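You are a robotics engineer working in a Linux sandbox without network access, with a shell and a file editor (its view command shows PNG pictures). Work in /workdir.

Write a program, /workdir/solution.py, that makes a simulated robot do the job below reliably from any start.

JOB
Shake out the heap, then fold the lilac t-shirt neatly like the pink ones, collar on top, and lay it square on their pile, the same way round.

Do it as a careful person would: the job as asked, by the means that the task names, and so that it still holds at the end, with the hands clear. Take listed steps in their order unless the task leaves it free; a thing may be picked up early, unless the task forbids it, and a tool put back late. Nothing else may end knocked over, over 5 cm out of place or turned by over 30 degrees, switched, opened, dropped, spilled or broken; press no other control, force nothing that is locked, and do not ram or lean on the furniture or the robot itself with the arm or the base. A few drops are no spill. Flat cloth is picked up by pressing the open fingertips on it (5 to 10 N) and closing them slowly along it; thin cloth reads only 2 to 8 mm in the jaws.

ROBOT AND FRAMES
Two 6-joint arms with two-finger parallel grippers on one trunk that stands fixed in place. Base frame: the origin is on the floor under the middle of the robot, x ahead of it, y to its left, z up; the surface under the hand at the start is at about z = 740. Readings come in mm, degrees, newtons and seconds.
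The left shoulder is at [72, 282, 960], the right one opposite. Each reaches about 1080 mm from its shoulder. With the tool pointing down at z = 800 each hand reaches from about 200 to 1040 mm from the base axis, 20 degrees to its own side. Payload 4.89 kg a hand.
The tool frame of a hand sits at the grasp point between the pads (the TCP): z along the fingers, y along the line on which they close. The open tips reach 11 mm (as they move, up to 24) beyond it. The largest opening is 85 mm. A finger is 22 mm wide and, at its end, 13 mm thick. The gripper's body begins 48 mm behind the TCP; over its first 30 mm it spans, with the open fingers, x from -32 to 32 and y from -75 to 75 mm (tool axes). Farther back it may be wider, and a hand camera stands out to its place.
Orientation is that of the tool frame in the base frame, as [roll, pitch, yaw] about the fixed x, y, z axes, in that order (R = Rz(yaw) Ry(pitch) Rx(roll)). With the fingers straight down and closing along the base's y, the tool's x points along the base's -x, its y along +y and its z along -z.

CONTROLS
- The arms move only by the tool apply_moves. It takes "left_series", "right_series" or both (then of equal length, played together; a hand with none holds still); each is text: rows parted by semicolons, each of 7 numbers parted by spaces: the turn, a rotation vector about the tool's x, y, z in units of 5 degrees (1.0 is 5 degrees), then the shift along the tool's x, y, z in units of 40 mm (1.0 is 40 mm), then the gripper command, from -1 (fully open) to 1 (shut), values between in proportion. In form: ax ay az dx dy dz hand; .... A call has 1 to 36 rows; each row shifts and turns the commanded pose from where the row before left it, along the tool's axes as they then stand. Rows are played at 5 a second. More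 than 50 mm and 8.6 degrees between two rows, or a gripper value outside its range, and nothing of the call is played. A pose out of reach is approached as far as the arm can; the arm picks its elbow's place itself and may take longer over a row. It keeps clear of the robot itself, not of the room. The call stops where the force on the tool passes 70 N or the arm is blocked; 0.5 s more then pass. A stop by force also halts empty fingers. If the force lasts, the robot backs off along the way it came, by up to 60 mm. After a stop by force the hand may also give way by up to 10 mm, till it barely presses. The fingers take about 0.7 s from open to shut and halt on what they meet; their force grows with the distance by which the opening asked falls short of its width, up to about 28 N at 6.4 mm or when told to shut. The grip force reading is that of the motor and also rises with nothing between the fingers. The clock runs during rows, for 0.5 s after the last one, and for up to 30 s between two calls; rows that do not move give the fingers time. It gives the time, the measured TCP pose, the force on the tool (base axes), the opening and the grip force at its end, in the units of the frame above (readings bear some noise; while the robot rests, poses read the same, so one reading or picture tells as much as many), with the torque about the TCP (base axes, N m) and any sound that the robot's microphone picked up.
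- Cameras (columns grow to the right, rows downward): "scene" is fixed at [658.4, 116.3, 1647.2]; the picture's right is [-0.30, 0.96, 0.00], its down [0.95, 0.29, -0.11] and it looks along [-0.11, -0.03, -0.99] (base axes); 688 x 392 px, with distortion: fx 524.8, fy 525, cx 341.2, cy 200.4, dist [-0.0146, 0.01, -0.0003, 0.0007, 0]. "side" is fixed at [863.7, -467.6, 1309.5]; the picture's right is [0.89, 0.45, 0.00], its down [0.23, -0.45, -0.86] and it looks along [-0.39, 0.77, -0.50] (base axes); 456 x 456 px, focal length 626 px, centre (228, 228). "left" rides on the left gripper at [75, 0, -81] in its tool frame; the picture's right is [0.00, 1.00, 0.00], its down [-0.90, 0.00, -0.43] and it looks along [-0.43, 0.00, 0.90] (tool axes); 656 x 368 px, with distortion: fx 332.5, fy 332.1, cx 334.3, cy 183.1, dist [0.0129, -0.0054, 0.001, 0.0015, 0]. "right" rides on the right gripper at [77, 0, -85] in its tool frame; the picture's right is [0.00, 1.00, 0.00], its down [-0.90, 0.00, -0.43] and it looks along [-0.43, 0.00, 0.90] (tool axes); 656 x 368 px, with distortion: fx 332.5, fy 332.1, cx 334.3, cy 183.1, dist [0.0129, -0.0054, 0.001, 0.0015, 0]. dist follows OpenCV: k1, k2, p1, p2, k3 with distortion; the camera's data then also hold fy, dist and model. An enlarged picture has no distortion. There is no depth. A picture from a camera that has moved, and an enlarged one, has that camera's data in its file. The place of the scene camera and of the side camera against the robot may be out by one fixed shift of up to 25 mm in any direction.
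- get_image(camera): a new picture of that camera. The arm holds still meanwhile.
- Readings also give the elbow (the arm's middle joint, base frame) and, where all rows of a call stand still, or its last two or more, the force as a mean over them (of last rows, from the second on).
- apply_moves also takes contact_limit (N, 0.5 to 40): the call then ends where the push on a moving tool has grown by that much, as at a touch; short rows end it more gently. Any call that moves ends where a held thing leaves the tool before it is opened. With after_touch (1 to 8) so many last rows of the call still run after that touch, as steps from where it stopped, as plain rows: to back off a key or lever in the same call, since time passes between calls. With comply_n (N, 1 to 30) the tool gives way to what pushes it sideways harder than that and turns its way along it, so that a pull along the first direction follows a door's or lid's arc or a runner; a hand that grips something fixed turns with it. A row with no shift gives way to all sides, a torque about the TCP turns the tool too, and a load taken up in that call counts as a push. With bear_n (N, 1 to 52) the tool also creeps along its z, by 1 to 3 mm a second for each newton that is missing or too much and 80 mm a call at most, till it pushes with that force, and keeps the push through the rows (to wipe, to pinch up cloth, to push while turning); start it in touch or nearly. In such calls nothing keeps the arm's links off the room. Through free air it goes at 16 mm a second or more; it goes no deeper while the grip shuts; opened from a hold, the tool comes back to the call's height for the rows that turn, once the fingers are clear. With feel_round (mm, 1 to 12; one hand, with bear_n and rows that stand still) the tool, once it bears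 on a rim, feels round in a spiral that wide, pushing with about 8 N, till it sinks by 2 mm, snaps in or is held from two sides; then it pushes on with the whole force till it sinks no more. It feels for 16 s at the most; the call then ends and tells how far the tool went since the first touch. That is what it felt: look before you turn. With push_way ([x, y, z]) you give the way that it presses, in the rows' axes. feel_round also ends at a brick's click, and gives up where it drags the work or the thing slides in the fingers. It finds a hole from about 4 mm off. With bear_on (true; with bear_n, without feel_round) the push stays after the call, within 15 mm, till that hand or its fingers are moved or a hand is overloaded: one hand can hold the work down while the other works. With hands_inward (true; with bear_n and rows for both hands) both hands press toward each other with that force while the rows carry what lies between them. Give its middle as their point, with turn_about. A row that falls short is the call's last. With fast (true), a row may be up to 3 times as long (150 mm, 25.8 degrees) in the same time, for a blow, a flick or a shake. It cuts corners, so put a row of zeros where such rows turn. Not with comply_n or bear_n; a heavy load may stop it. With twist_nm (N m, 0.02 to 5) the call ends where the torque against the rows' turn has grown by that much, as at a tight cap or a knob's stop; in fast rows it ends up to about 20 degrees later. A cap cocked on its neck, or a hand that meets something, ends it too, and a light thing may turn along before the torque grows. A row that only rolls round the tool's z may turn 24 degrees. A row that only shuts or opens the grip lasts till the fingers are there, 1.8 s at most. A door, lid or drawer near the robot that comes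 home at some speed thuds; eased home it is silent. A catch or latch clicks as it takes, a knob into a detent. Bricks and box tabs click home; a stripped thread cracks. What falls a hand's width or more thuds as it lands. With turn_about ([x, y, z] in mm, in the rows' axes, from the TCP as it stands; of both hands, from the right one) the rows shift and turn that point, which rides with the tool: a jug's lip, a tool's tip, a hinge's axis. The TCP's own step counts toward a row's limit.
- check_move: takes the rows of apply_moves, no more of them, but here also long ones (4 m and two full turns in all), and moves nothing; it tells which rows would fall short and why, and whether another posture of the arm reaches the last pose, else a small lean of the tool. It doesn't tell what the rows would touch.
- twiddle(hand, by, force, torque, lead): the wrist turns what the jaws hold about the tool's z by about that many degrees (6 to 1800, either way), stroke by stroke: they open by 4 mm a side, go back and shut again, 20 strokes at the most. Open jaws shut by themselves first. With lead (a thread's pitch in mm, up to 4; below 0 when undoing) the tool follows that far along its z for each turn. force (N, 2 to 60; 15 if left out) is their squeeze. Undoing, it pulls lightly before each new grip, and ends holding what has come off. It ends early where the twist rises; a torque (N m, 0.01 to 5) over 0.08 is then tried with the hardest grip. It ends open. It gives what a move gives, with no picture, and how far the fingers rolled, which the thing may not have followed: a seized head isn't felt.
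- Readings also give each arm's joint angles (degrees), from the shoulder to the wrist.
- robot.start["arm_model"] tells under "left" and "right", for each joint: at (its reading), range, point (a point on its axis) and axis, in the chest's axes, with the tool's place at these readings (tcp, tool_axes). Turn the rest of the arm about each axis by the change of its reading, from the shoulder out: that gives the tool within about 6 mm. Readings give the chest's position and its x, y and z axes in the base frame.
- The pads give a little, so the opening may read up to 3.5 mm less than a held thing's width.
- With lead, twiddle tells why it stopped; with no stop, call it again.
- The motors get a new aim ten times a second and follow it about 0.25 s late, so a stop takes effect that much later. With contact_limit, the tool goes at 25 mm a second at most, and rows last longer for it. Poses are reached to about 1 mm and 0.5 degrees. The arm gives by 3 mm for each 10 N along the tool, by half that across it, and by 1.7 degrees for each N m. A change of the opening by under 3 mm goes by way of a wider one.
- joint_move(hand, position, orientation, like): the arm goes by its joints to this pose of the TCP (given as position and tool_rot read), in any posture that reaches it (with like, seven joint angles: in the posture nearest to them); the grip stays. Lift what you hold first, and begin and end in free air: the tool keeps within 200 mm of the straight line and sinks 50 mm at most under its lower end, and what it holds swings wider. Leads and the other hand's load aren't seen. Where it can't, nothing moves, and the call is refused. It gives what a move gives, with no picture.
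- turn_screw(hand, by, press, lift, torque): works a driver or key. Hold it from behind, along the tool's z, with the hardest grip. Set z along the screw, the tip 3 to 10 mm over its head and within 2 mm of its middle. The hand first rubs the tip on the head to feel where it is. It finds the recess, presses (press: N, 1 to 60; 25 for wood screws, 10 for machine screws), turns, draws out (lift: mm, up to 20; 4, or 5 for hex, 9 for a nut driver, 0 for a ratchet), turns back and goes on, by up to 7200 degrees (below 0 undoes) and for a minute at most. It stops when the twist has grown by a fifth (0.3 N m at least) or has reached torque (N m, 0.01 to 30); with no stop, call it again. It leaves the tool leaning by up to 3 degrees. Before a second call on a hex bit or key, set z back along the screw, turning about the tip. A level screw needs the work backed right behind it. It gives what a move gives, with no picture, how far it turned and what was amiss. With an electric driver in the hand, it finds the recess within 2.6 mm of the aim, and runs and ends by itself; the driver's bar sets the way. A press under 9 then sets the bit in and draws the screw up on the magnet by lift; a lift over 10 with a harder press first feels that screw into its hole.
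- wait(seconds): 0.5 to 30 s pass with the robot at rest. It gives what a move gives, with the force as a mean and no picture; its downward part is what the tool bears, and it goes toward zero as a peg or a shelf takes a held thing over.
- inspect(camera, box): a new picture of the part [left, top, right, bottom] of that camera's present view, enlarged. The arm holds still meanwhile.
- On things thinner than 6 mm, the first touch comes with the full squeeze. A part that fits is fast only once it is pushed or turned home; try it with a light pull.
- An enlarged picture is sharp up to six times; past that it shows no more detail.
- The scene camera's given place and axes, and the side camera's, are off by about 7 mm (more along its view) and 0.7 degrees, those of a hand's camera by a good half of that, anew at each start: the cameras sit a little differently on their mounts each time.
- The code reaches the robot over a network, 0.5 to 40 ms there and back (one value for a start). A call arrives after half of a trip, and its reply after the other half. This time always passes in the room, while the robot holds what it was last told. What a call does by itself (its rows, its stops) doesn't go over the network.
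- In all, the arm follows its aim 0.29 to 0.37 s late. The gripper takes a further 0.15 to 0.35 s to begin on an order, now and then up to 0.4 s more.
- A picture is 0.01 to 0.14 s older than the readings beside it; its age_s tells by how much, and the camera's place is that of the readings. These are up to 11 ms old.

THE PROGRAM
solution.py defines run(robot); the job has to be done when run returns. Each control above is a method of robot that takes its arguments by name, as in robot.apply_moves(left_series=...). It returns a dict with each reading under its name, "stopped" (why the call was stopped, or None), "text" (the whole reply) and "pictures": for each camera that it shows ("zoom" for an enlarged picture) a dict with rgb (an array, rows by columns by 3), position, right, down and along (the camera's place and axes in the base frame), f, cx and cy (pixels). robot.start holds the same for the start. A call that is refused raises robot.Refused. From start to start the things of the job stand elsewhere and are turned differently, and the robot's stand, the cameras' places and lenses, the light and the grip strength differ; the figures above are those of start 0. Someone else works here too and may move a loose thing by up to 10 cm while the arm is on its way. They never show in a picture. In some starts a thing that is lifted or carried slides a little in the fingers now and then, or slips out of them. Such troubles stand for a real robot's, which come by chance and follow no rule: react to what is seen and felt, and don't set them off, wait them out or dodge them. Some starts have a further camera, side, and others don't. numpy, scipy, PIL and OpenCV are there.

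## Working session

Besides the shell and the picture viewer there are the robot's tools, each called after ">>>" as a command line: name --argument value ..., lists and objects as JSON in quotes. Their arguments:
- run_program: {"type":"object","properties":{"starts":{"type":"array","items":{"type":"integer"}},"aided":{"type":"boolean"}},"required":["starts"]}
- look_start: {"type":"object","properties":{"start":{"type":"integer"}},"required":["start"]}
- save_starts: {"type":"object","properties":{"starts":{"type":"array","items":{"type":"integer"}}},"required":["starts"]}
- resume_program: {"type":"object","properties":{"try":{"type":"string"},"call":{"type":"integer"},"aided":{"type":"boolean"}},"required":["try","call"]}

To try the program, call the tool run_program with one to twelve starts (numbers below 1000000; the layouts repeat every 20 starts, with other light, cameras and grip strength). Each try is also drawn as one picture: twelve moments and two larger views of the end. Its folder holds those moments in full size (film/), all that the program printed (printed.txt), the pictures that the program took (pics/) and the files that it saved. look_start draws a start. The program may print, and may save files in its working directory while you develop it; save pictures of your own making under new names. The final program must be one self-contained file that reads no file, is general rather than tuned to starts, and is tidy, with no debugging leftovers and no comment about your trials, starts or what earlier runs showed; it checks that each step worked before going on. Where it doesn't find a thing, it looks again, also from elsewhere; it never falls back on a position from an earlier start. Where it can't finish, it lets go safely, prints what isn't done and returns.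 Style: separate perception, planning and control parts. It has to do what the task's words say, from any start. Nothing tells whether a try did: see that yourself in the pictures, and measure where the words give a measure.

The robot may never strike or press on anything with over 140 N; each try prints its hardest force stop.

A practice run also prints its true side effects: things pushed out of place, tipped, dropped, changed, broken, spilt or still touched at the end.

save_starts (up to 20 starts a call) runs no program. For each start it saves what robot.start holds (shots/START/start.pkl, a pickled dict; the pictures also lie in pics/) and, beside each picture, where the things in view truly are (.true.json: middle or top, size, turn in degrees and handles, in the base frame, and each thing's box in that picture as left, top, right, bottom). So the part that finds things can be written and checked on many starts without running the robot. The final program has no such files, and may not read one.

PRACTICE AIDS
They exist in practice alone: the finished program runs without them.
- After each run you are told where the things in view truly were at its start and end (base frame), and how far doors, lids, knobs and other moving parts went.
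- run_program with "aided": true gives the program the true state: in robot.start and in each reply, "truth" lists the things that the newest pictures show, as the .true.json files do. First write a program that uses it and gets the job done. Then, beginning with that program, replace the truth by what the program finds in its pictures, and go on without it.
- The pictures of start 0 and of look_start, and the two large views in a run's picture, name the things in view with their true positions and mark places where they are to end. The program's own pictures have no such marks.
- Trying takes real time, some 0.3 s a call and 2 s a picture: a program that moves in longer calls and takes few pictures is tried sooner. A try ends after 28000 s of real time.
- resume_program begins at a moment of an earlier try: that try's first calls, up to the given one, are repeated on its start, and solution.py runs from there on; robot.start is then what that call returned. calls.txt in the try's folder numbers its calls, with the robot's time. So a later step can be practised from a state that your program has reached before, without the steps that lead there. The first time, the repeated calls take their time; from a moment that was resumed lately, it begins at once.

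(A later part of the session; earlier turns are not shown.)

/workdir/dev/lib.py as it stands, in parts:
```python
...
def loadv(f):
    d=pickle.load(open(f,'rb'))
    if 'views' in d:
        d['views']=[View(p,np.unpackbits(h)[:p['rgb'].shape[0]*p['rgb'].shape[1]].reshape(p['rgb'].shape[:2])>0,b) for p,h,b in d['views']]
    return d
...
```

```bash
cd /workdir; cat src/a_head.py src/b_see.py
```

```text
"""Shake out the lilac t-shirt, fold it like the pink ones and lay it on their pile.

Lengths are in mm and angles in degrees, in the robot's base frame.
Parts: geometry, perception, planning, control, and the job itself.
"""
import itertools
from dataclasses import dataclass, field, replace

import cv2
import numpy as np
from scipy import ndimage, optimize
from scipy.spatial.transform import Rotation

HANDS = ("left", "right")
OTHER = {"left": "right", "right": "left"}
OUTWARD = {"left": 1.0, "right": -1.0}
UP = np.array([0.0, 0.0, 1.0])
TABLE_Z = 740.0
FULL_OPENING = 85.0
TIP = 24.0


class Trouble(Exception):
    """A step did not work; the job may look again and go on."""


# --------------------------------------------------------------------------
# Geometry
# --------------------------------------------------------------------------

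def unit(v):
    v = np.asarray(v, float)
    return v / max(np.linalg.norm(v), 1e-9)


def heading(v):
    return float(np.degrees(np.arctan2(v[1], v[0])))


def direction(angle):
    return np.array([np.cos(np.radians(angle)), np.sin(np.radians(angle))])


def left_of(v):
    return np.array([-v[1], v[0]])


def wrap(angle, period=360.0):
    return (angle + period / 2) % period - period / 2


def at(xy, height):
    """The point at this height over the table."""
    return np.array([xy[0], xy[1], TABLE_Z + height])


def distance(a, b):
    return float(np.linalg.norm(np.asarray(a, float) - b))


def tool_rotation(yaw, lean):
    """Fingers down, turned by yaw, then leaning by the level vector lean (degrees)."""
    yaw, lean = np.atleast_1d(yaw), np.atleast_2d(lean)
    tilt = np.radians(np.c_[lean[:, 1], -lean[:, 0], np.zeros(len(lean))])
    spin = np.radians(np.c_[np.zeros((len(yaw), 2)), yaw])
    return Rotation.from_rotvec(tilt) * Rotation.from_rotvec(spin) * Rotation.from_rotvec([0, np.pi, 0])


def yaw_and_lean(rotation):
    fingers = rotation.apply(UP)
    lean = unit(fingers[:2]) * np.degrees(np.arccos(np.clip(-fingers[2], -1, 1)))
    spin = tool_rotation(0.0, lean)[0].inv() * rotation
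    return -float(np.degrees(spin.as_rotvec()[2])), lean


@dataclass
class Box:
    """An upright box on the table; its length runs along the angle."""
    centre: np.ndarray
    angle: float
    length: float
    width: float
    height: float

    def local(self, xy):
        along = direction(self.angle)
        return (np.asarray(xy)[..., :2] - self.centre) @ np.array([along, left_of(along)]).T

    def point(self, along, across):
        axis = direction(self.angle)
        return self.centre + along * axis + across * left_of(axis)

    def level_gap(self, xy):
        out = np.abs(self.local(xy)) - [self.length / 2, self.width / 2]
        return np.linalg.norm(np.maximum(out, 0), axis=-1) + np.minimum(out.max(-1), 0)

    def gap(self, points):
        side, above = self.level_gap(points), points[..., 2] - TABLE_Z - self.height
        return np.hypot(np.maximum(side, 0), np.maximum(above, 0)) + np.minimum(np.maximum(side, above), 0)


@dataclass
class Room:
    """The table's near edge, the wall on its left, and what stands on it."""
    edge: float = 300.0
    wall: float = 580.0
    pile: Box = None
    basket: Box = None

    def boxes(self):
        return [box for box in (self.pile, self.basket) if box is not None]

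    def free(self, xy):
        """How far these places on the table are from anything in the way."""
        xy = np.asarray(xy, float)
        gaps = [xy[..., 0] - self.edge, self.wall - xy[..., 1]]
        return np.min(gaps + [box.level_gap(xy) for box in self.boxes()], axis=0)


# --------------------------------------------------------------------------
# Perception: pictures seen from above
# --------------------------------------------------------------------------

CELL = 2.0
MAP_X, MAP_Y = np.meshgrid(np.arange(200.0, 1300.0, CELL), np.arange(-700.0, 800.0, CELL), indexing="ij")
MAP_ORIGIN = np.array([MAP_X[0, 0], MAP_Y[0, 0]])
MAP_XY = np.stack([MAP_X, MAP_Y], -1)
WOOD = np.array([1.22, 1.0, 0.72])


def cells(xy):
    return (np.asarray(xy, float) - MAP_ORIGIN) / CELL


def places(mask):
    return np.argwhere(mask) * CELL + MAP_ORIGIN


def sample(image, xy, order=1):
    rows, columns = np.moveaxis(cells(xy), -1, 0)
    return ndimage.map_coordinates(image, [rows, columns], order=order, mode="nearest")


def disc(radius):
    size = 2 * int(round(radius / CELL)) + 1
    return cv2.getStructuringElement(cv2.MORPH_ELLIPSE, (size, size))


def morph(mask, operation, radius):
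    return cv2.morphologyEx(mask.astype(np.uint8), operation, disc(radius)) > 0


def largest(mask):
    count, labels, stats, _ = cv2.connectedComponentsWithStats(mask.astype(np.uint8))
    return labels == 1 + np.argmax(stats[1:, cv2.CC_STAT_AREA]) if count > 1 else np.zeros_like(mask, bool)


def area(mask):
    return float(mask.sum()) * CELL ** 2


def project(picture, points):
    rays = points - picture["position"]
    depth = np.maximum(rays @ picture["along"], 1.0)
    x, y = rays @ picture["right"] / depth, rays @ picture["down"] / depth
    if picture.get("dist") is not None:
        k1, k2, p1, p2, k3 = picture["dist"]
        r2 = np.minimum(x * x + y * y, 3.0)
        gain = 1 + r2 * (k1 + r2 * (k2 + r2 * k3))
        x, y = x * gain + 2 * p1 * x * y + p2 * (r2 + 2 * x * x), y * gain + p1 * (r2 + 2 * y * y) + 2 * p2 * x * y
    return picture["cx"] + picture["f"] * x, picture["cy"] + picture.get("fy", picture["f"]) * y


def finger_mask(picture, reading, side):
    """The pixels of a hand camera's picture that its own fingers may hide."""
    frame = Rotation.from_euler("xyz", reading[side + "_tool_rot"], degrees=True)
    half = reading[side + "_opening"] / 2
    mask = np.zeros(picture["rgb"].shape[:2], np.uint8)
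    tip = TIP - 13 * (half / 42.5) ** 3
    for sign in (1, -1):
        for low, high, thick, wide in ((-32, tip + 4, 18, 15), (-60, tip - 42, 40, 24)):
            corners = [[x, sign * y, z] for x in (-wide, wide) for y in (half - 4, half + thick) for z in (low, high)]
            pixels = np.stack(project(picture, frame.apply(corners) + reading[side + "_position"]), -1)
            cv2.fillConvexPoly(mask, cv2.convexHull(np.clip(pixels, -3000, 3000).astype(np.int32)), 1)
    near = cv2.dilate(mask, np.ones((41, 41), np.uint8)) > 0
    dark = cv2.dilate((near & (picture["rgb"].max(-1) < 45)).astype(np.uint8), np.ones((9, 9), np.uint8))
    return (cv2.dilate(mask, np.ones((9, 9), np.uint8)) | dark) > 0


@dataclass
class View:
    """A picture with the pixels that the robot's own fingers hide, and its colour balance."""
    picture: dict
    hidden: np.ndarray
    balance: np.ndarray = field(default_factory=lambda: np.ones(3))

    def from_above(self, height):
        """Colours on the level at this height over the table, and where they are seen."""
        points = np.dstack([MAP_XY, np.full(MAP_X.shape, TABLE_Z + height)])
        u, v = (a.astype(np.float32) for a in project(self.picture, points))
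        colours = cv2.remap(self.picture["rgb"], u, v, cv2.INTER_LINEAR).astype(np.float32)
        clear = np.pad(~self.hidden[2:-2, 2:-2], 2).astype(np.uint8)
        return colours * self.balance.astype(np.float32), cv2.remap(clear, u, v, cv2.INTER_NEAREST) > 0


def tints(colours):
    """Red and blue against green, as logarithms, and the brightness."""
    smooth = cv2.GaussianBlur(colours, (0, 0), 0.8) + 4
    return np.log(smooth[..., 0] / smooth[..., 1]), np.log(smooth[..., 2] / smooth[..., 1]), smooth.mean(-1)


def colour_balance(view):
    """Gains that give the table top, the commonest bright warm colour, a set tint."""
    colours, seen = replace(view, balance=np.ones(3)).from_above(0)
    red, blue, light = tints(colours)
    top = seen & (MAP_X > 520) & (MAP_X < 1000) & (MAP_Y < 560) & (red - blue > 0.12) & (blue < -0.05) & (light > 50)
    if top.sum() < 2000:
        return np.ones(3)
    return WOOD / np.exp([np.median(red[top]), 0, np.median(blue[top])])


def is_lilac(colours):
    red, blue, light = tints(colours)
    return (blue > 0.10) & (blue - red > -0.04) & (red > 0.0) & (light > 14)


def is_pink(colours):
    red, blue, light = tints(colours)
    return (red > 0.22) & (blue > -0.08) & (red - blue > 0.12) & (light > 35)


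def is_grey(colours):
    red, blue, light = tints(colours)
    return (blue > -0.2) & (blue < 0.06) & (red < 0.17) & (red > -0.08) & (light > 45)


def agreed(views, height, test):
    """Where every view that sees the place finds the test true, and where any view sees."""
    yes, known = np.ones(MAP_X.shape, bool), np.zeros(MAP_X.shape, bool)
    for view in views:
        colours, seen = view.from_above(height)
        yes &= test(colours) | ~seen
        known |= seen
    return yes & known, known


# --------------------------------------------------------------------------
# Perception: the room
# --------------------------------------------------------------------------

def strongest_step(views, measure, region, axis):
    """The map line, within a region, across which a measure rises most in all views."""
    steps = []
    for view in views:
        colours, seen = view.from_above(0)
        values = np.where(seen & region, measure(colours), np.nan)
        steps.append(np.roll(values, -3, axis) - np.roll(values, 3, axis))
    steps = np.concatenate(steps, 1 - axis)
    enough = np.isfinite(steps).sum(1 - axis) > 40
    if not enough.any():
        return None, 0.0
    profile = np.nanmedian(np.compress(enough, steps, axis), 1 - axis)
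    best = np.flatnonzero(profile > 0.8 * profile.max()) if profile.max() > 0 else [0]
    best = [i for i in best if abs(i - profile.argmax()) < 6] or best
    return MAP_ORIGIN[axis] + CELL * np.flatnonzero(enough)[best].mean(), float(profile.max())


def find_edge(views):
    place, step = strongest_step(views, lambda c: np.log(tints(c)[2]), (MAP_X < 640) & (np.abs(MAP_Y) < 550), 0)
    return place if step > 0.1 else None


def find_wall(views, edge):
    strip = (MAP_X > edge + 15) & (MAP_X < edge + 200) & (MAP_Y > 450)
    place, step = strongest_step(views, lambda c: tints(c)[1] - 0.3 * np.log(tints(c)[2]), strip, 1)
    return place if step > 0.06 else None


def bounding_box(mask, height):
    centre, (length, width), angle = cv2.minAreaRect(places(mask).astype(np.float32))
    return Box(np.array(centre), angle, length, width, height)


def find_basket(views, room):
    height = 100.0
    grey, _ = agreed(views, height, is_grey)
    on_table = (MAP_X > room.edge + 60) & (MAP_X < room.edge + 760) & (MAP_Y < room.wall - 12)
    blob = largest(morph(morph(grey & on_table, cv2.MORPH_CLOSE, 6), cv2.MORPH_OPEN, 30))
    return bounding_box(blob, height) if area(blob) > 15000 else None


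def find_pile(views):
    """The top pink shirt; its angle points from the print to the collar."""
    height = 39.0
    pink, known = agreed(views, height, is_pink)
    pink = largest(morph(pink, cv2.MORPH_OPEN, 6))
    if area(pink) < 25000:
        return None
    whole = ndimage.binary_fill_holes(morph(pink, cv2.MORPH_CLOSE, 20))
    flower = largest(morph(whole & ~pink, cv2.MORPH_OPEN, 10))
    if area(flower) < 2000 or (morph(whole, cv2.MORPH_DILATE, 4) & ~known).sum() > 40:
        return None
    points = places(whole)
    centre = points.mean(0)
    rough = heading(centre - places(flower).mean(0))
    angles = rough + np.arange(-30, 30.1, 0.5)

    def extent(angle):
        local = Box(centre, angle, 0, 0, 0).local(points[::3])
        return np.percentile(local, [2, 98], axis=0)
    angle = min(angles, key=lambda a: np.prod(np.diff(extent(a), axis=0)))
    low, high = extent(angle)
    length, width = (high - low) / 0.95
    return Box(Box(centre, angle, 0, 0, 0).point(*(low + high) / 2), float(wrap(angle)), length, width, height + 2)
```

```bash
cd /workdir; cat src/d_plan.py src/e_control.py
```

```text
# --------------------------------------------------------------------------
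# Planning: arms
# --------------------------------------------------------------------------

@dataclass
class Pose:
    """Where the shut fingertips are, how the hand is turned, and the opening asked."""
    tip: np.ndarray
    yaw: float
    lean: np.ndarray = field(default_factory=lambda: np.zeros(2))
    opening: float = 0.0
    freedom: str = "any"

    def between(self, other, share):
        def mix(a, b):
            return a + share * (np.asarray(b, float) - a)
        return replace(other, tip=mix(self.tip, other.tip), yaw=float(mix(self.yaw, other.yaw)),
                       lean=mix(self.lean, other.lean))

    def raised(self, by, **changes):
        return replace(self, tip=self.tip + by * UP, **changes)

    def rotation(self):
        return tool_rotation(self.yaw, self.lean)[0]


class Arm:
    """Kinematics of one arm, and a hull of spheres round its links."""
    UPPER, FORE, INSET, WRIST, HAND = 425.0, 392.0, 134.0, 100.0, 242.0
    RADII = np.array([62] * 3 + [64] * 2 + [50] * 4 + [48] * 3 + [46] * 5 + [42, 30, 30, 32, 26, 14], float)

    def __init__(self, side, start):
        self.out = OUTWARD[side]
        self.base = np.add(start["chest position"], start["arm_model"][side]["point"][0])

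    def bearing(self, xy):
        """The heading of the arm's plane when the hand is over this place."""
        reach = np.asarray(xy[:2]) - self.base[:2]
        return heading(reach) + self.out * np.degrees(np.arcsin(min(self.INSET / np.linalg.norm(reach), 1)))

    def posture(self, tips, yaws, leans):
        """For each pose: how strained the joints are (0 is at ease), and the hull's centres."""
        frames = tool_rotation(yaws, leans).as_matrix()
        x, y, z = frames[..., 0], frames[..., 1], frames[..., 2]
        tcp = tips - TIP * z
        centre = tcp - self.HAND * z
        reach = centre - self.base
        radius = np.maximum(np.hypot(reach[:, 0], reach[:, 1]), self.INSET + 1)
        turn = np.arctan2(reach[:, 1], reach[:, 0]) + self.out * np.arcsin(self.INSET / radius)
        ahead = np.c_[np.cos(turn), np.sin(turn), np.zeros(len(turn))]
        axis = np.cross(UP, ahead)
        link = np.cross(z, axis)
        link /= np.maximum(np.linalg.norm(link, axis=1, keepdims=True), 1e-6)
        wrist = reach - self.WRIST * link
        u, v = np.sum(wrist * ahead, 1), wrist[:, 2]
        span = np.hypot(u, v)
        cosine = (span ** 2 + self.UPPER ** 2 - self.FORE ** 2) / (2 * self.UPPER * span)
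        shoulder = np.arctan2(u, v) - np.arccos(np.clip(cosine, -1, 1))
        elbow = self.base + self.UPPER * (np.sin(shoulder)[:, None] * ahead + np.cos(shoulder)[:, None] * UP)
        wrist = self.base + u[:, None] * ahead + v[:, None] * UP
        fore = wrist - elbow
        pitch = np.degrees(np.arctan2(np.sum(fore * ahead, 1), fore[:, 2])
                           - np.arctan2(np.sum(link * ahead, 1), link[:, 2])) + 90
        swing = np.degrees(np.arcsin(np.clip(np.sum(z * axis, 1), -1, 1)))
        roll = np.degrees(np.arctan2(np.sum(np.cross(-link, x) * z, 1), -np.sum(link * x, 1)))
        expected = np.degrees(turn) - yaws
        roll = expected + wrap(roll - expected)
        strain = np.max([(span - 780) / 30, (330 - span) / 60, (np.abs(swing) - 50) / 18, (np.abs(roll) - 155) / 15,
                         (pitch - 195) / 20, (15 - pitch) / 20, (260 - radius) / 50], axis=0)
        inward = -self.out * axis
        hull = [self.base + 138 * inward + share * (elbow - self.base) for share in (0.25, 0.5, 0.75)]
        hull += [elbow + 150 * inward, elbow + 20 * inward]
        hull += [elbow + 7 * inward + share * fore for share in (0.2, 0.4, 0.6, 0.8)]
        hull += [wrist + step * inward for step in (-10, 65, 134)]
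        hull += [centre - 115 * link, centre - 50 * link, centre - 15 * z, centre + 50 * z, centre + 105 * z]
        hull += [tcp - 85 * z, tcp - 45 * z + 36 * y, tcp - 45 * z - 36 * y,
                 tcp - 88 * z + 80 * x, tcp - 85 * z - 48 * x, tcp - 5 * z]
        return np.maximum(strain, 0), np.stack(hull, 1)


class Planner:
    """Picks the hands' lean along given ways so that the arms reach and stay clear."""
    LEANS = np.array([[0.0, 0.0]] + [size * direction(angle) for size in (10, 20, 30, 40, 52, 64, 76)
                                     for angle in range(0, 360, 20)])
    PITCHES = np.array([0.0, 8, -8, 16, -16, 24, -24, 32, -32, 40, -40, 48, -48])
    LIMIT = 1.0

    def __init__(self, start, room):
        self.arms = {side: Arm(side, start) for side in HANDS}
        self.cameras = {side: self._mount(start, side) for side in HANDS}
        self.room = room

    @staticmethod
    def _mount(start, side):
        """A hand camera's place, from the fingertips, and its axes, in the tool's axes."""
        picture = start["pictures"][side]
        back = Rotation.from_euler("xyz", start[side + "_tool_rot"], degrees=True).inv()
        rows, columns = picture["rgb"].shape[:2]
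        return (back.apply(picture["position"] - start[side + "_position"]) - TIP * UP,
                back.apply([picture["right"], picture["down"], picture["along"]]),
                np.array([columns, rows]) / 2 / picture["f"])

    def _options(self, pose):
        if pose.freedom == "none":
            return np.array([pose.lean], float)
        if pose.freedom == "pitch":
            return np.outer(self.PITCHES, direction(pose.yaw))
        return np.vstack([pose.lean, self.LEANS])

    def _room_risk(self, hull):
        radii, room = Arm.RADII, self.room
        sill = np.where(hull[..., 0] < 350, 45, 0)
        risk = [(70 - (room.wall - sill - hull[..., 1] - radii)) / 50,
                (60 - (room.edge + 800 - hull[..., 0] - radii)) / 40]
        over_table = np.hypot(np.maximum(room.edge - hull[..., 0], 0), np.maximum(hull[..., 2] - TABLE_Z, 0))
        risk.append((14 - (over_table - radii)) / 12)
        risk += [(margin - (box.gap(hull) - radii)) / (margin - least)
                 for box, margin, least in ((room.pile, 14, 2), (room.basket, 35, 12)) if box is not None]
        risk = np.max(risk, axis=0)
        if room.basket is not None:
            risk[:, -1] = (35 - room.basket.gap(hull[:, -1]) + radii[-1]) / 23
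        else:
            risk[:, -1] = 0
        return np.maximum(risk.max(1), 0)

    @staticmethod
    def _arm_risk(hull, other):
        gaps = np.linalg.norm(hull[:, :, None] - other[..., None, :, :], axis=-1) - Arm.RADII[:, None] - Arm.RADII
        return np.maximum((45 - gaps.min((1, 2))) / 35, 0)

    def _choose_leans(self, side, way, others):
        """Cheapest sequence of leans, by dynamic programming; the first pose stays."""
        total, before, back, options = np.zeros(1), np.array([way[0].lean]), [], []
        for pose, other in zip(way[1:], others[1:]):
            leans = self._options(pose)
            count = len(leans)
            strain, hull = self.arms[side].posture(np.tile(pose.tip, (count, 1)), np.full(count, pose.yaw), leans)
            risk = np.maximum(strain, self._room_risk(hull))
            if other is not None:
                risk = np.maximum(risk, self._arm_risk(hull, other))
            cost = 6 * risk ** 2 + 40 * np.maximum(risk - 0.7, 0) + np.sum((leans - pose.lean) ** 2, 1) / 40 ** 2
            steps = total + np.sum((leans[:, None] - before) ** 2, -1) / 22 ** 2
            back.append(steps.argmin(1))
            options.append(leans)
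            total, before = steps.min(1) + cost, leans
        pick, chosen = int(total.argmin()), []
        for pose, leans, source in zip(way[:0:-1], options[::-1], back[::-1]):
            chosen.append(replace(pose, lean=leans[pick]))
            pick = source[pick]
        return [way[0]] + chosen[::-1]

    def _hull(self, side, way):
        return self.arms[side].posture(np.array([p.tip for p in way]), np.array([p.yaw for p in way]),
                                       np.array([p.lean for p in way]))

    def plan(self, now, goals):
        """Ways of equal length for both hands through their goals, and the worst risk on them."""
        count = len(next(iter(goals.values())))
        ways = {side: [now[side]] for side in HANDS}
        for index in range(count):
            last = {side: ways[side][-1] for side in HANDS}
            ends = {side: goals[side][index] if side in goals else replace(now[side], freedom="none") for side in HANDS}
            parts = max(int(np.ceil(max(distance(ends[s].tip, last[s].tip) / 130, abs(ends[s].yaw - last[s].yaw) / 45, 1)))
                        for s in HANDS)
            for side in HANDS:
                still = ends[side].freedom == "none" and distance(ends[side].tip, last[side].tip) < 1
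                ways[side] += [replace(last[side].between(ends[side], k / parts), freedom="none" if still else "any")
                               for k in range(1, parts)] + [ends[side]]
        chosen = {side: ways[side] if side not in goals else None for side in HANDS}
        order = list(goals)
        for side in order + order[:len(order) - 1]:
            other = chosen[OTHER[side]]
            others = [None] * len(ways[side]) if other is None else self._hull(OTHER[side], other)[1]
            chosen[side] = self._choose_leans(side, ways[side], others)
        present = self.risk({side: [now[side]] * 2 for side in HANDS}, order)
        return chosen, self.risk(chosen, order) / max(1.0, present + 0.1)

    def risk(self, ways, moving):
        fine = {side: [a.between(b, share) for a, b in zip(way, way[1:]) for share in (0.5, 1.0)]
                for side, way in ways.items()}
        postures = {side: self._hull(side, fine[side]) for side in HANDS}
        risks = [self._arm_risk(postures["left"][1], postures["right"][1])]
        for side in moving:
            risks += [postures[side][0], self._room_risk(postures[side][1])]
        return float(np.max(risks))

    def viewpoints(self, side, points, now, other, heights, liking, hanging=None):
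        """Poses, best first, from which the hand's camera sees the points past its open fingers.

        liking gives the cost of the camera's places; hanging is the top of a hanging shirt to keep off.
        """
        offset, axes, field_of_view = self.cameras[side]
        tips = np.array([[x, y, TABLE_Z + z] for x in np.arange(330, 900, 55) for y in np.arange(-420, 470, 55)
                         for z in heights if np.hypot(*(points.mean(0)[:2] - [x, y])) < 480], float)
        leans = [np.zeros(2)] + [size * direction(a) for size in (14, 28, 42) for a in range(0, 360, 30)]
        yaws, leans = map(np.array, zip(*itertools.product(np.arange(-120.0, 121, 30) - 20 * OUTWARD[side], leans)))
        frames = tool_rotation(yaws, leans).as_matrix().astype(np.float32)
        eyes = tips[:, None] + frames @ offset
        rays = np.einsum("tpi,rij->trpj", (points - tips[:, None]).astype(np.float32), frames @ axes.T.astype(np.float32),
                         optimize=True) - (axes @ offset).astype(np.float32)
        u, v = (rays[..., k] / np.maximum(rays[..., 2], 1) for k in (0, 1))
        outside = np.maximum(np.abs(u) - 0.9 * field_of_view[0], np.abs(v) - 0.9 * field_of_view[1])
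        behind_fingers = np.minimum(v - 0.13, np.abs(u) - 0.27)
        cost = 40 * np.maximum(outside, 0).mean(-1) + 12 * np.clip(behind_fingers, 0, 0.15).mean(-1) + liking(eyes)
        cost += np.linalg.norm(tips - now.tip, axis=1)[:, None] / 900 + np.abs(yaws - now.yaw) / 250
        place, turn = np.unravel_index(np.argsort(cost, axis=None)[:2500], cost.shape)
        strain, hull = self.arms[side].posture(tips[place], yaws[turn], leans[turn])
        risk = np.maximum(strain, self._room_risk(hull))
        if hanging is not None:
            beside = np.linalg.norm(hull[..., :2] - hanging[:2], axis=-1) - Arm.RADII
            risk = np.maximum(risk, (190 - beside.min(1)) / 70)
        total = cost[place, turn] + 2 * risk ** 2 + 50 * (risk > 0.8)
        short = np.argsort(total)[:400]
        if other is not None:
            clash = self._arm_risk(hull[short], self._hull(OTHER[side], [other])[1][0])
            short = short[np.argsort(total[short] + 50 * (clash > 0) + clash)]
        return [Pose(tips[place[i]], yaws[turn[i]], leans[turn[i]], FULL_OPENING, "none") for i in short[:40:4]]


# --------------------------------------------------------------------------
# Control
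# --------------------------------------------------------------------------

def tip_shortfall(opening):
    """How much less far the fingertips reach at this opening than when shut."""
    return 57.15 - np.sqrt(57.15 ** 2 - max(opening / 2 - 5.1, 0) ** 2)


class Hands:
    """Plays planned ways on the robot and keeps its latest readings."""
    MAX_ROWS = 36

    def __init__(self, robot, planner):
        self.robot, self.planner, self.reading = robot, planner, robot.start
        self.asked = {side: 0.0 if self.opening(side) < 18 else self.opening(side) for side in HANDS}
        self.yaws = {side: planner.arms[side].bearing(robot.start[side + "_position"])
                     + OUTWARD[side] * robot.start[side + "_joint angles"][6] for side in HANDS}
        self.balance = {}

    def opening(self, side):
        return min(float(self.reading[side + "_opening"]), FULL_OPENING)

    def force(self, side):
        return np.array(self.reading[side + "_ft_force"], float)

    def _frame(self, side):
        return (np.array(self.reading[side + "_position"], float),
                Rotation.from_euler("xyz", self.reading[side + "_tool_rot"], degrees=True))

    def pose(self, side):
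        position, rotation = self._frame(side)
        yaw, lean = yaw_and_lean(rotation)
        yaw = self.yaws[side] + wrap(yaw - self.yaws[side])
        return Pose(position + TIP * rotation.apply(UP), yaw, lean, self.asked[side])

    def poses(self):
        return {side: self.pose(side) for side in HANDS}

    def _rows(self, side, poses):
        position, rotation = self._frame(side)
        rows = []
        for pose in poses:
            turned = pose.rotation()
            target = pose.tip - TIP * turned.apply(UP)
            turn = np.degrees((rotation.inv() * turned).as_rotvec()) / 5
            shift = rotation.inv().apply(target - position) / 40
            grip = np.clip(1 - 2 * pose.opening / FULL_OPENING, -1, 1)
            rows.append(" ".join(f"{value:.4f}" for value in (*turn, *shift, grip)))
            position, rotation = target, turned
        return "; ".join(rows)

    def play(self, tracks, **options):
        """One pose a row for each hand; raises Trouble where the robot stops short."""
        for first in range(0, len(next(iter(tracks.values()))), self.MAX_ROWS):
            part = {side: poses[first:first + self.MAX_ROWS] for side, poses in tracks.items()}
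            try:
                self.reading = self.robot.apply_moves(
                    **{side + "_series": self._rows(side, poses) for side, poses in part.items()}, **options)
            except self.robot.Refused as refusal:
                raise Trouble(f"a move was refused: {refusal}") from None
            for side, poses in part.items():
                self.asked[side] = poses[-1].opening
                self.yaws[side] = (self.planner.arms[side].bearing(self.reading[side + "_position"])
                                   + OUTWARD[side] * self.reading[side + "_joint angles"][6])
            if self.reading["stopped"]:
                raise Trouble(f"a move stopped: {self.reading['stopped']}")
            if "bear_n" not in options and any(distance(self.pose(side).tip, poses[-1].tip) > 25
                                               for side, poses in part.items()):
                raise Trouble("a move fell short")

    def follow(self, ways, moving, step=90.0):
        """Plays ways in rows of at most step mm."""
        fast = step > 44
        tracks = {side: [] for side in moving}
        for index in range(1, len(ways[moving[0]])):
            pairs = {side: ways[side][index - 1:index + 1] for side in moving}
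            count = 1
            for a, b in pairs.values():
                turn = np.degrees((a.rotation().inv() * b.rotation()).magnitude())
                length = distance(a.tip, b.tip) + np.radians(distance(a.lean, b.lean)) * TIP
                count = max(count, int(np.ceil(max(length / step, turn / (20 if fast else 7.5)) - 0.05)))
            for side, (a, b) in pairs.items():
                tracks[side] += [a.between(b, k / count) for k in range(1, count + 1)]
        self.play(tracks, **({"fast": True} if fast else {}))

    def move(self, step=90.0, **goals):
        """Takes hands through their goals (a pose or a list of them)."""
        goals = {side: goal if isinstance(goal, list) else [goal] for side, goal in goals.items()}
        ways, risk = self.planner.plan(self.poses(), goals)
        if risk > self.planner.LIMIT:
            raise Trouble("no clear way for the arms")
        self.follow(ways, list(goals), step)

    def grip(self, **openings):
        self.play({side: [replace(self.pose(side), opening=opening)] for side, opening in openings.items()})

    def look(self, side):
        reply = self.robot.get_image(camera=side)
        picture = reply["pictures"][side]
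        view = View(picture, finger_mask(picture, self.reading, side))
        if side not in self.balance:
            self.balance[side] = colour_balance(view)
        return replace(view, balance=self.balance[side])

    def enlarge(self, side, view, box):
        """An enlarged picture of a part of the view that this hand's camera has now."""
        picture = self.robot.inspect(camera=side, box=[int(v) for v in box])["pictures"]["zoom"]
        return View(picture, finger_mask(picture, self.reading, side), view.balance)
```

```bash
cd /workdir; cat dev/debug.py dev/job0.py dev/x2.py dev/x3.py dev/lib.py dev/mkroom.py build.sh; cat runs/007_start7/log.txt | tail -40
```

```text
# ---- development only ----
import time, pickle, traceback
_T0=time.time(); _N=[0]
def log(*a):
    with open('log.txt','a') as f: print('[%4.0f]'%(time.time()-_T0),*a,file=f)
def rnd(a): return np.round(np.asarray(a,float)).astype(int).tolist()
class Spy:
    def __init__(s,r): s.r=r; s.truth=None; s.start=r.start; s.Refused=r.Refused; s.n=0; s.clock=r.start['clock']
    def __getattr__(s,name):
        fn=getattr(s.r,name)
        def call(**kw):
            t=time.time()
            try: L=fn(**kw)
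            except s.r.Refused as e: log('REFUSED',name,e); raise
            s.n+=1
            if name=='apply_moves':
                k=[v for a,v in kw.items() if a.endswith('series')][0].count(';')+1
                extra=[l for l in L['text'].split('\n') if not l.startswith(('clock','left_','right_','chest','left joints','right joints'))]
                log('#%d t=%.1f (+%.1f, %.0fs) %d rows'%(s.n,L['clock'],L['clock']-s.clock,time.time()-t,k),{a:v for a,v in kw.items() if not a.endswith('series')} or '',
                    *['| %s %s f%s o%.1f g%.0f'%(h[0].upper(),rnd(L[h+'_position']),rnd(L[h+'_ft_force']),L[h+'_opening'],L[h+'_grasp_force']) for h in HANDS if h+'_series' in kw],*extra)
                s.clock=L['clock']
            if L.get('truth'): s.truth=L['truth']
            return L
        return call
def dump(name,obj):
    _N[0]+=1
    with open('%02d_%s.pkl'%(_N[0],name),'wb') as f: pickle.dump(obj,f)
    log('dump %02d_%s'%(_N[0],name))
def dump_views(name,views,**more):
    dump(name,dict(views=[(v.picture,np.packbits(v.hidden),v.balance) for v in views],**more))

def P(x,y,z,yaw=0,lean=(0,0),o=85,fr='any'): return Pose(np.array([x,y,z],float),yaw,np.array(lean,float),o,fr)
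def shirt_mask(views,h=6):
    m,known=agreed(views,h,is_lilac)
    m=largest(morph(morph(m,cv2.MORPH_CLOSE,4),cv2.MORPH_OPEN,4))
    return ndimage.binary_fill_holes(m),known
class Job:
    def __init__(s,robot,room=None):
        s.robot=robot; s.room=room or Room(); s.pl=Planner(robot.start,s.room); s.H=Hands(robot,s.pl)
    def survey(s):
        H,room=s.H,s.room
        H.move(left=P(520,320,1180,0,(-20,0)),right=P(520,-20,1180,0,(-20,0)))
        V=[H.look('left'),H.look('right')]
        room.edge=find_edge(V); room.wall=find_wall(V,room.edge); e=room.edge
        H.move(left=P(e+150,room.wall-270,1200),right=P(e+150,-230,1150,0,(-5,0)))
        V+=[H.look('left'),H.look('right')]
        room.basket=find_basket(V,room); room.pile=find_pile(V[3:]) or find_pile(V)
        log(room); dump('room',(room.edge,room.wall,vars(room.pile),vars(room.basket),H.balance))
        s.setup()
        return V
    def setup(s):
        room=s.room
        ys=np.arange(-100,400,5.); xs=room.edge+np.arange(150,500,25.)
        g=np.stack(np.meshgrid(xs,ys,indexing='ij'),-1)
        s.yc=ys[np.min([b.level_gap(g) for b in room.boxes()],axis=(0,1)).argmax()]; log('yc',s.yc)
    def best(s,options):
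        # options: list of (cost, goals)
        res=[]
        for c,g in options:
            w,r=s.pl.plan(s.H.poses(),g); res.append((c+3*r*r+(100 if r>1 else 0),r,g))
        res.sort(key=lambda t:t[0]); log('options',[(round(a,1),round(b,1)) for a,b,_ in res]); return res[0][2]
    def pinch(s,targets,opening=45,force=6,others={},hover=70):
        # targets: hand -> (xy, closing direction angle)
        H=s.H; opts=[]
        for turns in itertools.product((-180,0,180),repeat=len(targets)):
            g={};c=0
            for (h,(xy,ang)),t in zip(targets.items(),turns):
                br=s.pl.arms[h].bearing(xy); yaw=br+wrap(ang-90-br)+t
                if abs(yaw-br)>135: break
                c+=(abs(yaw-br)/90)**2
                p=Pose(at(xy,hover),yaw,np.zeros(2),opening,'pitch'); g[h]=[p.raised(60,freedom='any'),p,replace(p,tip=at(xy,8))]
            else: opts.append((c,g))
        g=s.best(opts)
        ways,r=s.pl.plan(H.poses(),g)
        if r>1: raise Trouble('cannot reach')
        for h in g:
            ways[h][-2]=replace(ways[h][-2],lean=ways[h][-1].lean)
        H.follow({h:w[:-1] for h,w in ways.items()},list(g))
        ends={h:replace(ways[h][-1],freedom='none') for h in g}
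        H.move(step=35,**ends)
        now=H.poses()
        H.play({h:[now[h]]*1+[replace(now[h],opening=0)] for h in g},bear_n=force)
        log('pinched',{h:(H.opening(h),rnd(H.pose(h).tip)) for h in g})
    def hang_pose(s,h,xy,height=680):
        br=s.pl.arms[h].bearing(xy)
        return Pose(at(xy,height),br,50*direction(br),0)
    def watch_pose(s,h,hang):
        pts=np.array([at(hang.tip,z) for z in (20,150,280,400)])
        def liking(e):
            d=np.linalg.norm(e[...,:2]-hang.tip[:2],axis=-1); return np.abs(d-400)/200+np.abs(e[...,2]-TABLE_Z-300)/300
        return s.pl.viewpoints(h,pts,s.H.pose(h),hang,(170,260,350),liking,hang.tip)[0]
    def top_pose(s,h,xy,r,other,hanging=None,heights=(200,270,340),like=380):
        pts=np.array([at(xy+r*direction(a),0) for a in range(0,360,45)])
        def liking(e):
            return np.linalg.norm(e[...,:2]-xy,axis=-1)/(e[...,2]-TABLE_Z)*2+np.abs(e[...,2]-TABLE_Z-like)/300
        return s.pl.viewpoints(h,pts,s.H.pose(h),other,heights,liking,hanging)[0]
    def lowest(s,view,holder):
        pic=view.picture; m=largest(morph(is_lilac(pic['rgb'].astype(np.float32)*view.balance.astype(np.float32))&~view.hidden,cv2.MORPH_OPEN,4))
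        v,u=np.nonzero(m)
        rays=pic['along']+np.outer((u-pic['cx'])/pic['f'],pic['right'])+np.outer((v-pic['cy'])/pic['f'],pic['down'])
        n=np.r_[unit((holder-pic['position'])[:2]),0]
        Q=pic['position']+rays*(((holder-pic['position'])@n)/(rays@n))[:,None]
        return Q[Q[:,2].argmin()]
    def regrasp(s,a,across,release_first=None):
        H=s.H; b=OTHER[a]; o=OUTWARD[a]
        C=np.array([min(s.room.edge+260,700),s.yc-o*40])
        pa,pb=H.pose(a),H.pose(b)
        hang=s.hang_pose(a,C); watch=s.watch_pose(b,hang); log('watch',watch)
        H.move(**{a:[pa.raised(200),hang],b:[replace(pb,tip=at(watch.tip,max(pb.tip[2]-TABLE_Z,250)),opening=85),watch]})
        v=H.look(b); low=s.lowest(v,H.pose(a).tip); L=H.pose(a).tip[2]-low[2]; log('hang length',L,low,H.opening(a))
        dump_views('hang',[v])
        d=unit([0.1,o]); lay=210
        touch=replace(hang,tip=at(C,L+5)); end=replace(hang,tip=at(C+d*(lay+30),L-lay),lean=hang.lean*0.5)
        look=s.top_pose(b,C,120,end,end.tip); log('look',look)
        H.move(step=70,**{a:[touch,end],b:[watch,look]})
        v=H.look(b); m,_=shirt_mask([v]); pts=places(m); pts=pts[np.linalg.norm(pts-C,axis=1)<250]
        tip=pts[(pts@d).argmin()]; inward=unit(pts[np.linalg.norm(pts-tip,axis=1)<60].mean(0)-tip)
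        g=tip+inward*(24 if across else 18); dump_views('tail',[v],pts=[tip,g])
        s.pinch({b:(g,heading(inward)+(90 if across else 0))},50)
        return L
    def look_all(s,name='flat',**more):
        H=s.H; x=s.room.edge+70
        now=H.poses()
        H.move(**{h:[replace(now[h],tip=at(now[h].tip,max(now[h].tip[2]-TABLE_Z,130)),opening=max(now[h].opening,60)),P(x,s.yc+OUTWARD[h]*140,1230,0,(-3,0))] for h in HANDS})
        V=[H.look(h) for h in HANDS]; dump_views(name,V,truth=getattr(s.robot,'truth',None),**more); return V

def P(x,y,z,yaw=0,lean=(0,0),o=85,fr='any'): return Pose(np.array([x,y,z],float),yaw,np.array(lean,float),o,fr)
def shirt_mask(views,h=6):
    m,known=agreed(views,h,is_lilac)
    m=largest(morph(morph(m,cv2.MORPH_CLOSE,4),cv2.MORPH_OPEN,4))
    return ndimage.binary_fill_holes(m),known
class Job:
    def __init__(s,robot,room=None):
        s.robot=robot; s.room=room or Room(); s.pl=Planner(robot.start,s.room); s.H=Hands(robot,s.pl)
    def survey(s):
        H,room=s.H,s.room
        H.move(left=P(520,320,1180,0,(-20,0)),right=P(520,-20,1180,0,(-20,0)))
        V=[H.look('left'),H.look('right')]
        room.edge=find_edge(V); room.wall=find_wall(V,room.edge); e=room.edge
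        H.move(left=P(e+150,room.wall-270,1200),right=P(e+150,-230,1150,0,(-5,0)))
        V+=[H.look('left'),H.look('right')]
        room.basket=find_basket(V,room); room.pile=find_pile(V[3:]) or find_pile(V)
        log(room); dump('room',(room.edge,room.wall,vars(room.pile),vars(room.basket),H.balance))
        s.setup()
        return V
    def setup(s):
        room=s.room
        ys=np.arange(-100,400,5.); xs=room.edge+np.arange(150,500,25.)
        g=np.stack(np.meshgrid(xs,ys,indexing='ij'),-1)
        s.yc=ys[np.min([b.level_gap(g) for b in room.boxes()],axis=(0,1)).argmax()]; log('yc',s.yc)
    def best(s,options):
        # options: list of (cost, goals)
        res=[]
        for c,g in options:
            w,r=s.pl.plan(s.H.poses(),g); res.append((c+3*r*r+(100 if r>1 else 0),r,g))
        res.sort(key=lambda t:t[0]); log('options',[(round(a,1),round(b,1)) for a,b,_ in res]); return res[0][2]
    def pinch(s,targets,opening=45,force=6,others={},hover=70):
        # targets: hand -> (xy, closing direction angle)
        H=s.H; opts=[]
        for turns in itertools.product((-180,0,180),repeat=len(targets)):
            g={};c=0
            for (h,(xy,ang)),t in zip(targets.items(),turns):
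                br=s.pl.arms[h].bearing(xy); yaw=br+wrap(ang-90-br)+t
                if abs(yaw-br)>135: break
                c+=(abs(yaw-br)/90)**2
                p=Pose(at(xy,hover),yaw,np.zeros(2),opening,'pitch'); g[h]=[p.raised(60,freedom='any'),p,replace(p,tip=at(xy,8))]
            else: opts.append((c,g))
        g=s.best(opts)
        ways,r=s.pl.plan(H.poses(),g)
        if r>1: raise Trouble('cannot reach')
        for h in g:
            ways[h][-2]=replace(ways[h][-2],lean=ways[h][-1].lean)
        H.follow({h:w[:-1] for h,w in ways.items()},list(g))
        ends={h:replace(ways[h][-1],freedom='none') for h in g}
        H.move(step=35,**ends)
        now=H.poses()
        H.play({h:[now[h]]*1+[replace(now[h],opening=0)] for h in g},bear_n=force)
        log('pinched',{h:(H.opening(h),rnd(H.pose(h).tip)) for h in g})
    def hang_pose(s,h,xy,height=680):
        br=s.pl.arms[h].bearing(xy)
        return Pose(at(xy,height),br,50*direction(br),0)
    def watch_pose(s,h,hang):
        pts=np.array([at(hang.tip,z) for z in (20,150,280,400)])
        def liking(e):
            d=np.linalg.norm(e[...,:2]-hang.tip[:2],axis=-1); return np.abs(d-400)/200+np.abs(e[...,2]-TABLE_Z-300)/300
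        return s.pl.viewpoints(h,pts,s.H.pose(h),hang,(170,260,350),liking,hang.tip)[0]
    def top_pose(s,h,xy,r,other,hanging=None,heights=(200,270,340),like=380):
        pts=np.array([at(xy+r*direction(a),0) for a in range(0,360,45)])
        def liking(e):
            return np.linalg.norm(e[...,:2]-xy,axis=-1)/(e[...,2]-TABLE_Z)*2+np.abs(e[...,2]-TABLE_Z-like)/300
        return s.pl.viewpoints(h,pts,s.H.pose(h),other,heights,liking,hanging)[0]
    def lowest(s,view,holder):
        pic=view.picture; m=largest(morph(is_lilac(pic['rgb'].astype(np.float32)*view.balance.astype(np.float32))&~view.hidden,cv2.MORPH_OPEN,4))
        v,u=np.nonzero(m)
        rays=pic['along']+np.outer((u-pic['cx'])/pic['f'],pic['right'])+np.outer((v-pic['cy'])/pic['f'],pic['down'])
        n=np.r_[unit((holder-pic['position'])[:2]),0]
        Q=pic['position']+rays*(((holder-pic['position'])@n)/(rays@n))[:,None]
        return Q[Q[:,2].argmin()]
    def regrasp(s,a,across,release_first=None):
        H=s.H; b=OTHER[a]; o=OUTWARD[a]
        C=np.array([min(s.room.edge+260,700),s.yc-o*40])
        pa,pb=H.pose(a),H.pose(b)
        hang=s.hang_pose(a,C); watch=s.watch_pose(b,hang); log('watch',watch)
        H.move(**{a:[pa.raised(200),hang],b:[replace(pb,tip=at(watch.tip,max(pb.tip[2]-TABLE_Z,250)),opening=85),watch]})
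        v=H.look(b); low=s.lowest(v,H.pose(a).tip); L=H.pose(a).tip[2]-low[2]; log('hang length',L,low,H.opening(a))
        dump_views('hang',[v])
        d=unit([0.1,o]); lay=210
        touch=replace(hang,tip=at(C,L+5)); end=replace(hang,tip=at(C+d*(lay+30),L-lay),lean=hang.lean*0.5)
        look=s.top_pose(b,C,120,end,end.tip); log('look',look)
        H.move(step=70,**{a:[touch,end],b:[watch,look]})
        v=H.look(b); m,_=shirt_mask([v]); pts=places(m); pts=pts[np.linalg.norm(pts-C,axis=1)<250]
        tip=pts[(pts@d).argmin()]; inward=unit(pts[np.linalg.norm(pts-tip,axis=1)<60].mean(0)-tip)
        g=tip+inward*(24 if across else 18); dump_views('tail',[v],pts=[tip,g])
        s.pinch({b:(g,heading(inward)+(90 if across else 0))},50)
        return L
    def look_all(s,name='flat',**more):
        H=s.H; x=s.room.edge+70
        now=H.poses()
        H.move(**{h:[replace(now[h],tip=at(now[h].tip,max(now[h].tip[2]-TABLE_Z,130)),opening=max(now[h].opening,60)),P(x,s.yc+OUTWARD[h]*140,1230,0,(-3,0))] for h in HANDS})
        V=[H.look(h) for h in HANDS]; dump_views(name,V,truth=getattr(s.robot,'truth',None),**more); return V
def run(robot):
    robot=Spy(robot); J=Job(robot); H=J.H
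    across=int(robot.start['left_position'][0]*10)%2; log('across',across)
    try:
        V=J.survey()
        m,_=shirt_mask(V,15)
        pts=places(morph(m,cv2.MORPH_OPEN,12)); c=pts.mean(0)
        sc=np.linalg.norm(pts-c,axis=1)-0.3*np.maximum(pts[:,1]-J.yc,0)
        far=pts[sc.argmax()]; d=unit(far-c); far=far-d*18
        H.move(left=J.watch_pose('left',J.hang_pose('right',np.array([min(J.room.edge+260,700),J.yc+40]))))
        J.pinch({'right':(far,heading(d))})
        J.regrasp('right',across)
        H.grip(right=60)
        L=J.regrasp('left',across)
        W=L-40; e=J.room.edge
        yr=J.room.pile.centre[1]+190; yl=min(yr+W,J.room.wall-90); yr=yl-W
        now=H.poses()
        def both(x,h,w=W): return {k:replace(now[k],tip=at([x,(yl+yr)/2+OUTWARD[k]*w/2],h),yaw=0,lean=np.array([0.,0.])) for k in HANDS}
        keys=[both(e+200,400,W*0.7),both(min(e+330,780),400),both(min(e+380,850),300),both(e+180,130),both(e+50,20)]
        H.move(step=70,**{k:[q[k] for q in keys[:2]] for k in HANDS})
        robot.get_image(camera='scene')
        H.move(step=70,**{k:[q[k] for q in keys[2:]] for k in HANDS})
        H.grip(left=50,right=50)
        J.look_all()
    except Exception:
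        log(traceback.format_exc())
def zooms(J,h,v,name):
    Z=[J.H.enlarge(h,v,[u,w,u+219,w+123]) for u in (110,327) for w in (0,115,230)]
    dump_views(name,[v]+Z)
def run(robot):
    J=resumed(robot); H=J.H; e=J.room.edge
    try:
        zooms(J,'right',H.look('right'),'zoom')
        J.pinch({'left':(np.array([778-18,348-18.]),0),'right':(np.array([802-18,6+18.]),0)},45)
        now=H.poses(); yc=190
        def both(x,h,w=310,lean=10): return {k:replace(now[k],tip=at([x,yc+OUTWARD[k]*w/2],h),yaw=0,lean=np.array([lean,0.])) for k in HANDS}
        keys=[both(700,250),both(e+60,560,lean=40)]
        H.move(step=90,**{k:[q[k] for q in keys] for k in HANDS})
        J.robot.get_image(camera='scene'); J.robot.get_image(camera='side'); H.look('left')
        keys=[both(e+60,440,lean=40),both(e+260,230,lean=30),both(e+490,20,lean=30)]
        H.move(step=70,**{k:[q[k] for q in keys] for k in HANDS})
        H.grip(left=45,right=45)
        V=J.look_all()
        zooms(J,'right',V[1],'zoom'); zooms(J,'left',V[0],'zoom')
    except Exception:
        log(traceback.format_exc())
import glob,pickle,sys,os
for _f in sorted(glob.glob('/workdir/src/*.py')): exec(compile(open(_f).read(),_f,'exec'))
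sys.path.insert(0,'/workdir/dev')
from mont import mont
def loadv(f):
    d=pickle.load(open(f,'rb'))
    if 'views' in d:
        d['views']=[View(p,np.unpackbits(h)[:p['rgb'].shape[0]*p['rgb'].shape[1]].reshape(p['rgb'].shape[:2])>0,b) for p,h,b in d['views']]
    return d
def mosaic(views,h=0):
    acc=np.zeros(MAP_X.shape+(3,),np.float32); n=np.zeros(MAP_X.shape,bool)
    for v in views:
        c,s=v.from_above(h); m=s&~n; acc[m]=c[m]; n|=s
    return np.clip(acc[...,::-1],0,255).astype(np.uint8).copy()
def px(xy,k=1): 
    c=cells(xy); return tuple(int(round(v*k)) for v in (c[1],c[0]))
def drawbox(im,b,col):
    if b is None: return
    P=[b.point(a*b.length/2,c*b.width/2) for a,c in((1,1),(1,-1),(-1,-1),(-1,1))]
    cv2.polylines(im,[np.array([px(p) for p in P])],True,col,1); cv2.line(im,px(b.centre),px(b.point(100,0)),col,1)
def outline(im,m,col):
    cs,_=cv2.findContours(m.astype(np.uint8),cv2.RETR_LIST,cv2.CHAIN_APPROX_NONE); cv2.drawContours(im,cs,-1,col,1)
def show(im,x0=200,x1=1300,y0=-700,y1=800):
    a,b=cells([x0,y0]).astype(int),cells([x1,y1]).astype(int)
    return im[max(a[0],0):b[0],max(a[1],0):b[1]][::-1,::-1].copy()
import pickle,sys,numpy as np
r=pickle.load(open(sys.argv[1]+'/01_room.pkl','rb'))
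print('from numpy import array\nROOM=%r'%(r,))
print('''def resumed(robot):
    robot=Spy(robot); start=dict(robot.start); pics={}
    for h in HANDS: pics[h]=robot.get_image(camera=h)['pictures'][h]
    start['pictures']=pics
    if 'arm_model' not in start: start['arm_model']={h:{'point':[[60,420*OUTWARD[h],0]]} for h in HANDS}
    robot.start=start
    J=Job(robot,Room(ROOM[0],ROOM[1],Box(**ROOM[2]),Box(**ROOM[3]))); J.H.balance=ROOM[4]; J.setup(); return J
''')
#!/bin/sh
# usage: build.sh [dev files...]
cd /workdir; cat src/*.py "$@" > solution.py; python3 -c "import ast;ast.parse(open('solution.py').read())" && wc -l solution.py
[ 311] yc 115.0
[ 314] dump 01_zoom
[ 315] options [(np.float64(1.9), 0.4), (np.float64(2.1), 0.4), (np.float64(2.9), 0.4), (np.float64(3.0), 0.4)]
[ 316] #10 t=63.9 (+3.5, 1s) 9 rows {'fast': True} | L [759, 316, 829] f[0, 1, -1] o45.3 g0 | R [780, 21, 835] f[-1, 0, 0] o44.9 g0
[ 320] #11 t=65.0 (+1.1, 3s) 2 rows  | L [760, 314, 767] f[1, 0, -1] o45.3 g0 | R [785, 21, 772] f[0, 0, 0] o44.9 g0
[ 331] #12 t=67.3 (+2.3, 11s) 2 rows {'bear_n': 6} | L [760, 315, 765] f[0, -4, 6] o0.0 g30 | R [785, 22, 768] f[-1, -1, 6] o2.1 g42
[ 331] pinched {'left': (0.0, [760, 331, 747]), 'right': (2.1, [785, 25, 744])}
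[ 355] #13 t=70.6 (+3.3, 24s) 12 rows {'fast': True} | L [506, 343, 1320] f[-1, 0, 0] o0.0 g30 | R [496, 32, 1317] f[0, -1, -1] o2.1 g41
[ 384] #17 t=75.3 (+4.7, 25s) 14 rows {'fast': True} | L [937, 334, 780] f[0, 0, 0] o0.0 g30 | R [929, 34, 782] f[0, 0, 1] o2.1 g42
[ 390] #18 t=78.0 (+2.7, 6s) 1 rows  | L [937, 334, 779] f[0, -1, 0] o45.5 g0 | R [929, 34, 782] f[0, 0, 0] o45.2 g0
[ 392] #19 t=81.3 (+3.3, 2s) 12 rows {'fast': True} | L [522, 251, 1254] f[0, -1, 0] o85.0 g0 | R [521, -25, 1255] f[0, 0, 0] o85.6 g0
[ 393] dump 02_flat
[ 396] dump 03_zoom
[ 399] dump 04_zoom
```

```bash
cd /workdir; ls runs/007_start7 runs/007_start7/pics runs/007_start7/film; cat > tmp/v1.py <<'E'
exec(open('dev/lib.py').read())
d=loadv('runs/007_start7/01_zoom.pkl')
V=d['views']
cv2.imwrite('tmp/a.png',V[0].picture['rgb'][...,::-1])
ims=[v.picture['rgb'][...,::-1] for v in V[1:]]
print([i.shape for i in ims])
big=np.hstack([np.vstack(ims[:3]),np.vstack(ims[3:])])
cv2.imwrite('tmp/b.png',big)
E
python3 tmp/v1.py; cat dev/mont.py
```

```text
runs/007_start7:
01_zoom.pkl
02_flat.pkl
03_zoom.pkl
04_zoom.pkl
calls.txt
film
film.png
log.txt
pics
printed.txt
solution.py

runs/007_start7/film:
00_0s.png
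01_6s.png
02_16s.png
03_29s.png
04_34s.png
05_41s.png
06_48s.png
07_56s.png
08_64s.png
09_71s.png
10_78s.png
11_82s.png

runs/007_start7/pics:
041_right.json
041_right.png
042_left.json
042_left.png
043_right.json
043_right.png
044_right.json
044_right.png
045_zoom.json
045_zoom.png
046_zoom.json
046_zoom.png
047_zoom.json
047_zoom.png
048_zoom.json
048_zoom.png
049_zoom.json
049_zoom.png
050_zoom.json
050_zoom.png
057_scene.json
057_scene.png
058_side.json
058_side.png
059_left.json
059_left.png
064_left.json
064_left.png
065_right.json
065_right.png
066_zoom.json
066_zoom.png
067_zoom.json
067_zoom.png
068_zoom.json
068_zoom.png
069_zoom.json
069_zoom.png
070_zoom.json
070_zoom.png
071_zoom.json
071_zoom.png
072_zoom.json
072_zoom.png
073_zoom.json
073_zoom.png
074_zoom.json
074_zoom.png
075_zoom.json
075_zoom.png
076_zoom.json
076_zoom.png
077_zoom.json
077_zoom.png
[(373, 656, 3), (373, 656, 3), (373, 656, 3), (373, 656, 3), (373, 656, 3), (373, 656, 3)]
import sys,cv2,numpy as np,os
def mont(files,out,cols=3,w=660,labels=None):
    ims=[]
    for i,f in enumerate(files):
        im=cv2.imread(f) if isinstance(f,str) else f
        k=w/im.shape[1]; im=cv2.resize(im,None,fx=k,fy=k,interpolation=cv2.INTER_AREA)
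        t=labels[i] if labels else (os.path.basename(f) if isinstance(f,str) else str(i))
        cv2.putText(im,t,(4,16),0,0.5,(0,255,0),1)
        ims.append(im)
    rows=[]
    for r in range(0,len(ims),cols):
        a=ims[r:r+cols]; h=max(i.shape[0] for i in a)
        c=np.zeros((h,w*cols,3),np.uint8)
        for j,i in enumerate(a): c[:i.shape[0],j*w:j*w+min(w,i.shape[1])]=i[:,:w]
        rows.append(c)
    cv2.imwrite(out,np.vstack(rows))
if __name__=='__main__':
    mont(sys.argv[4:],sys.argv[1],int(sys.argv[2]),int(sys.argv[3]))
```

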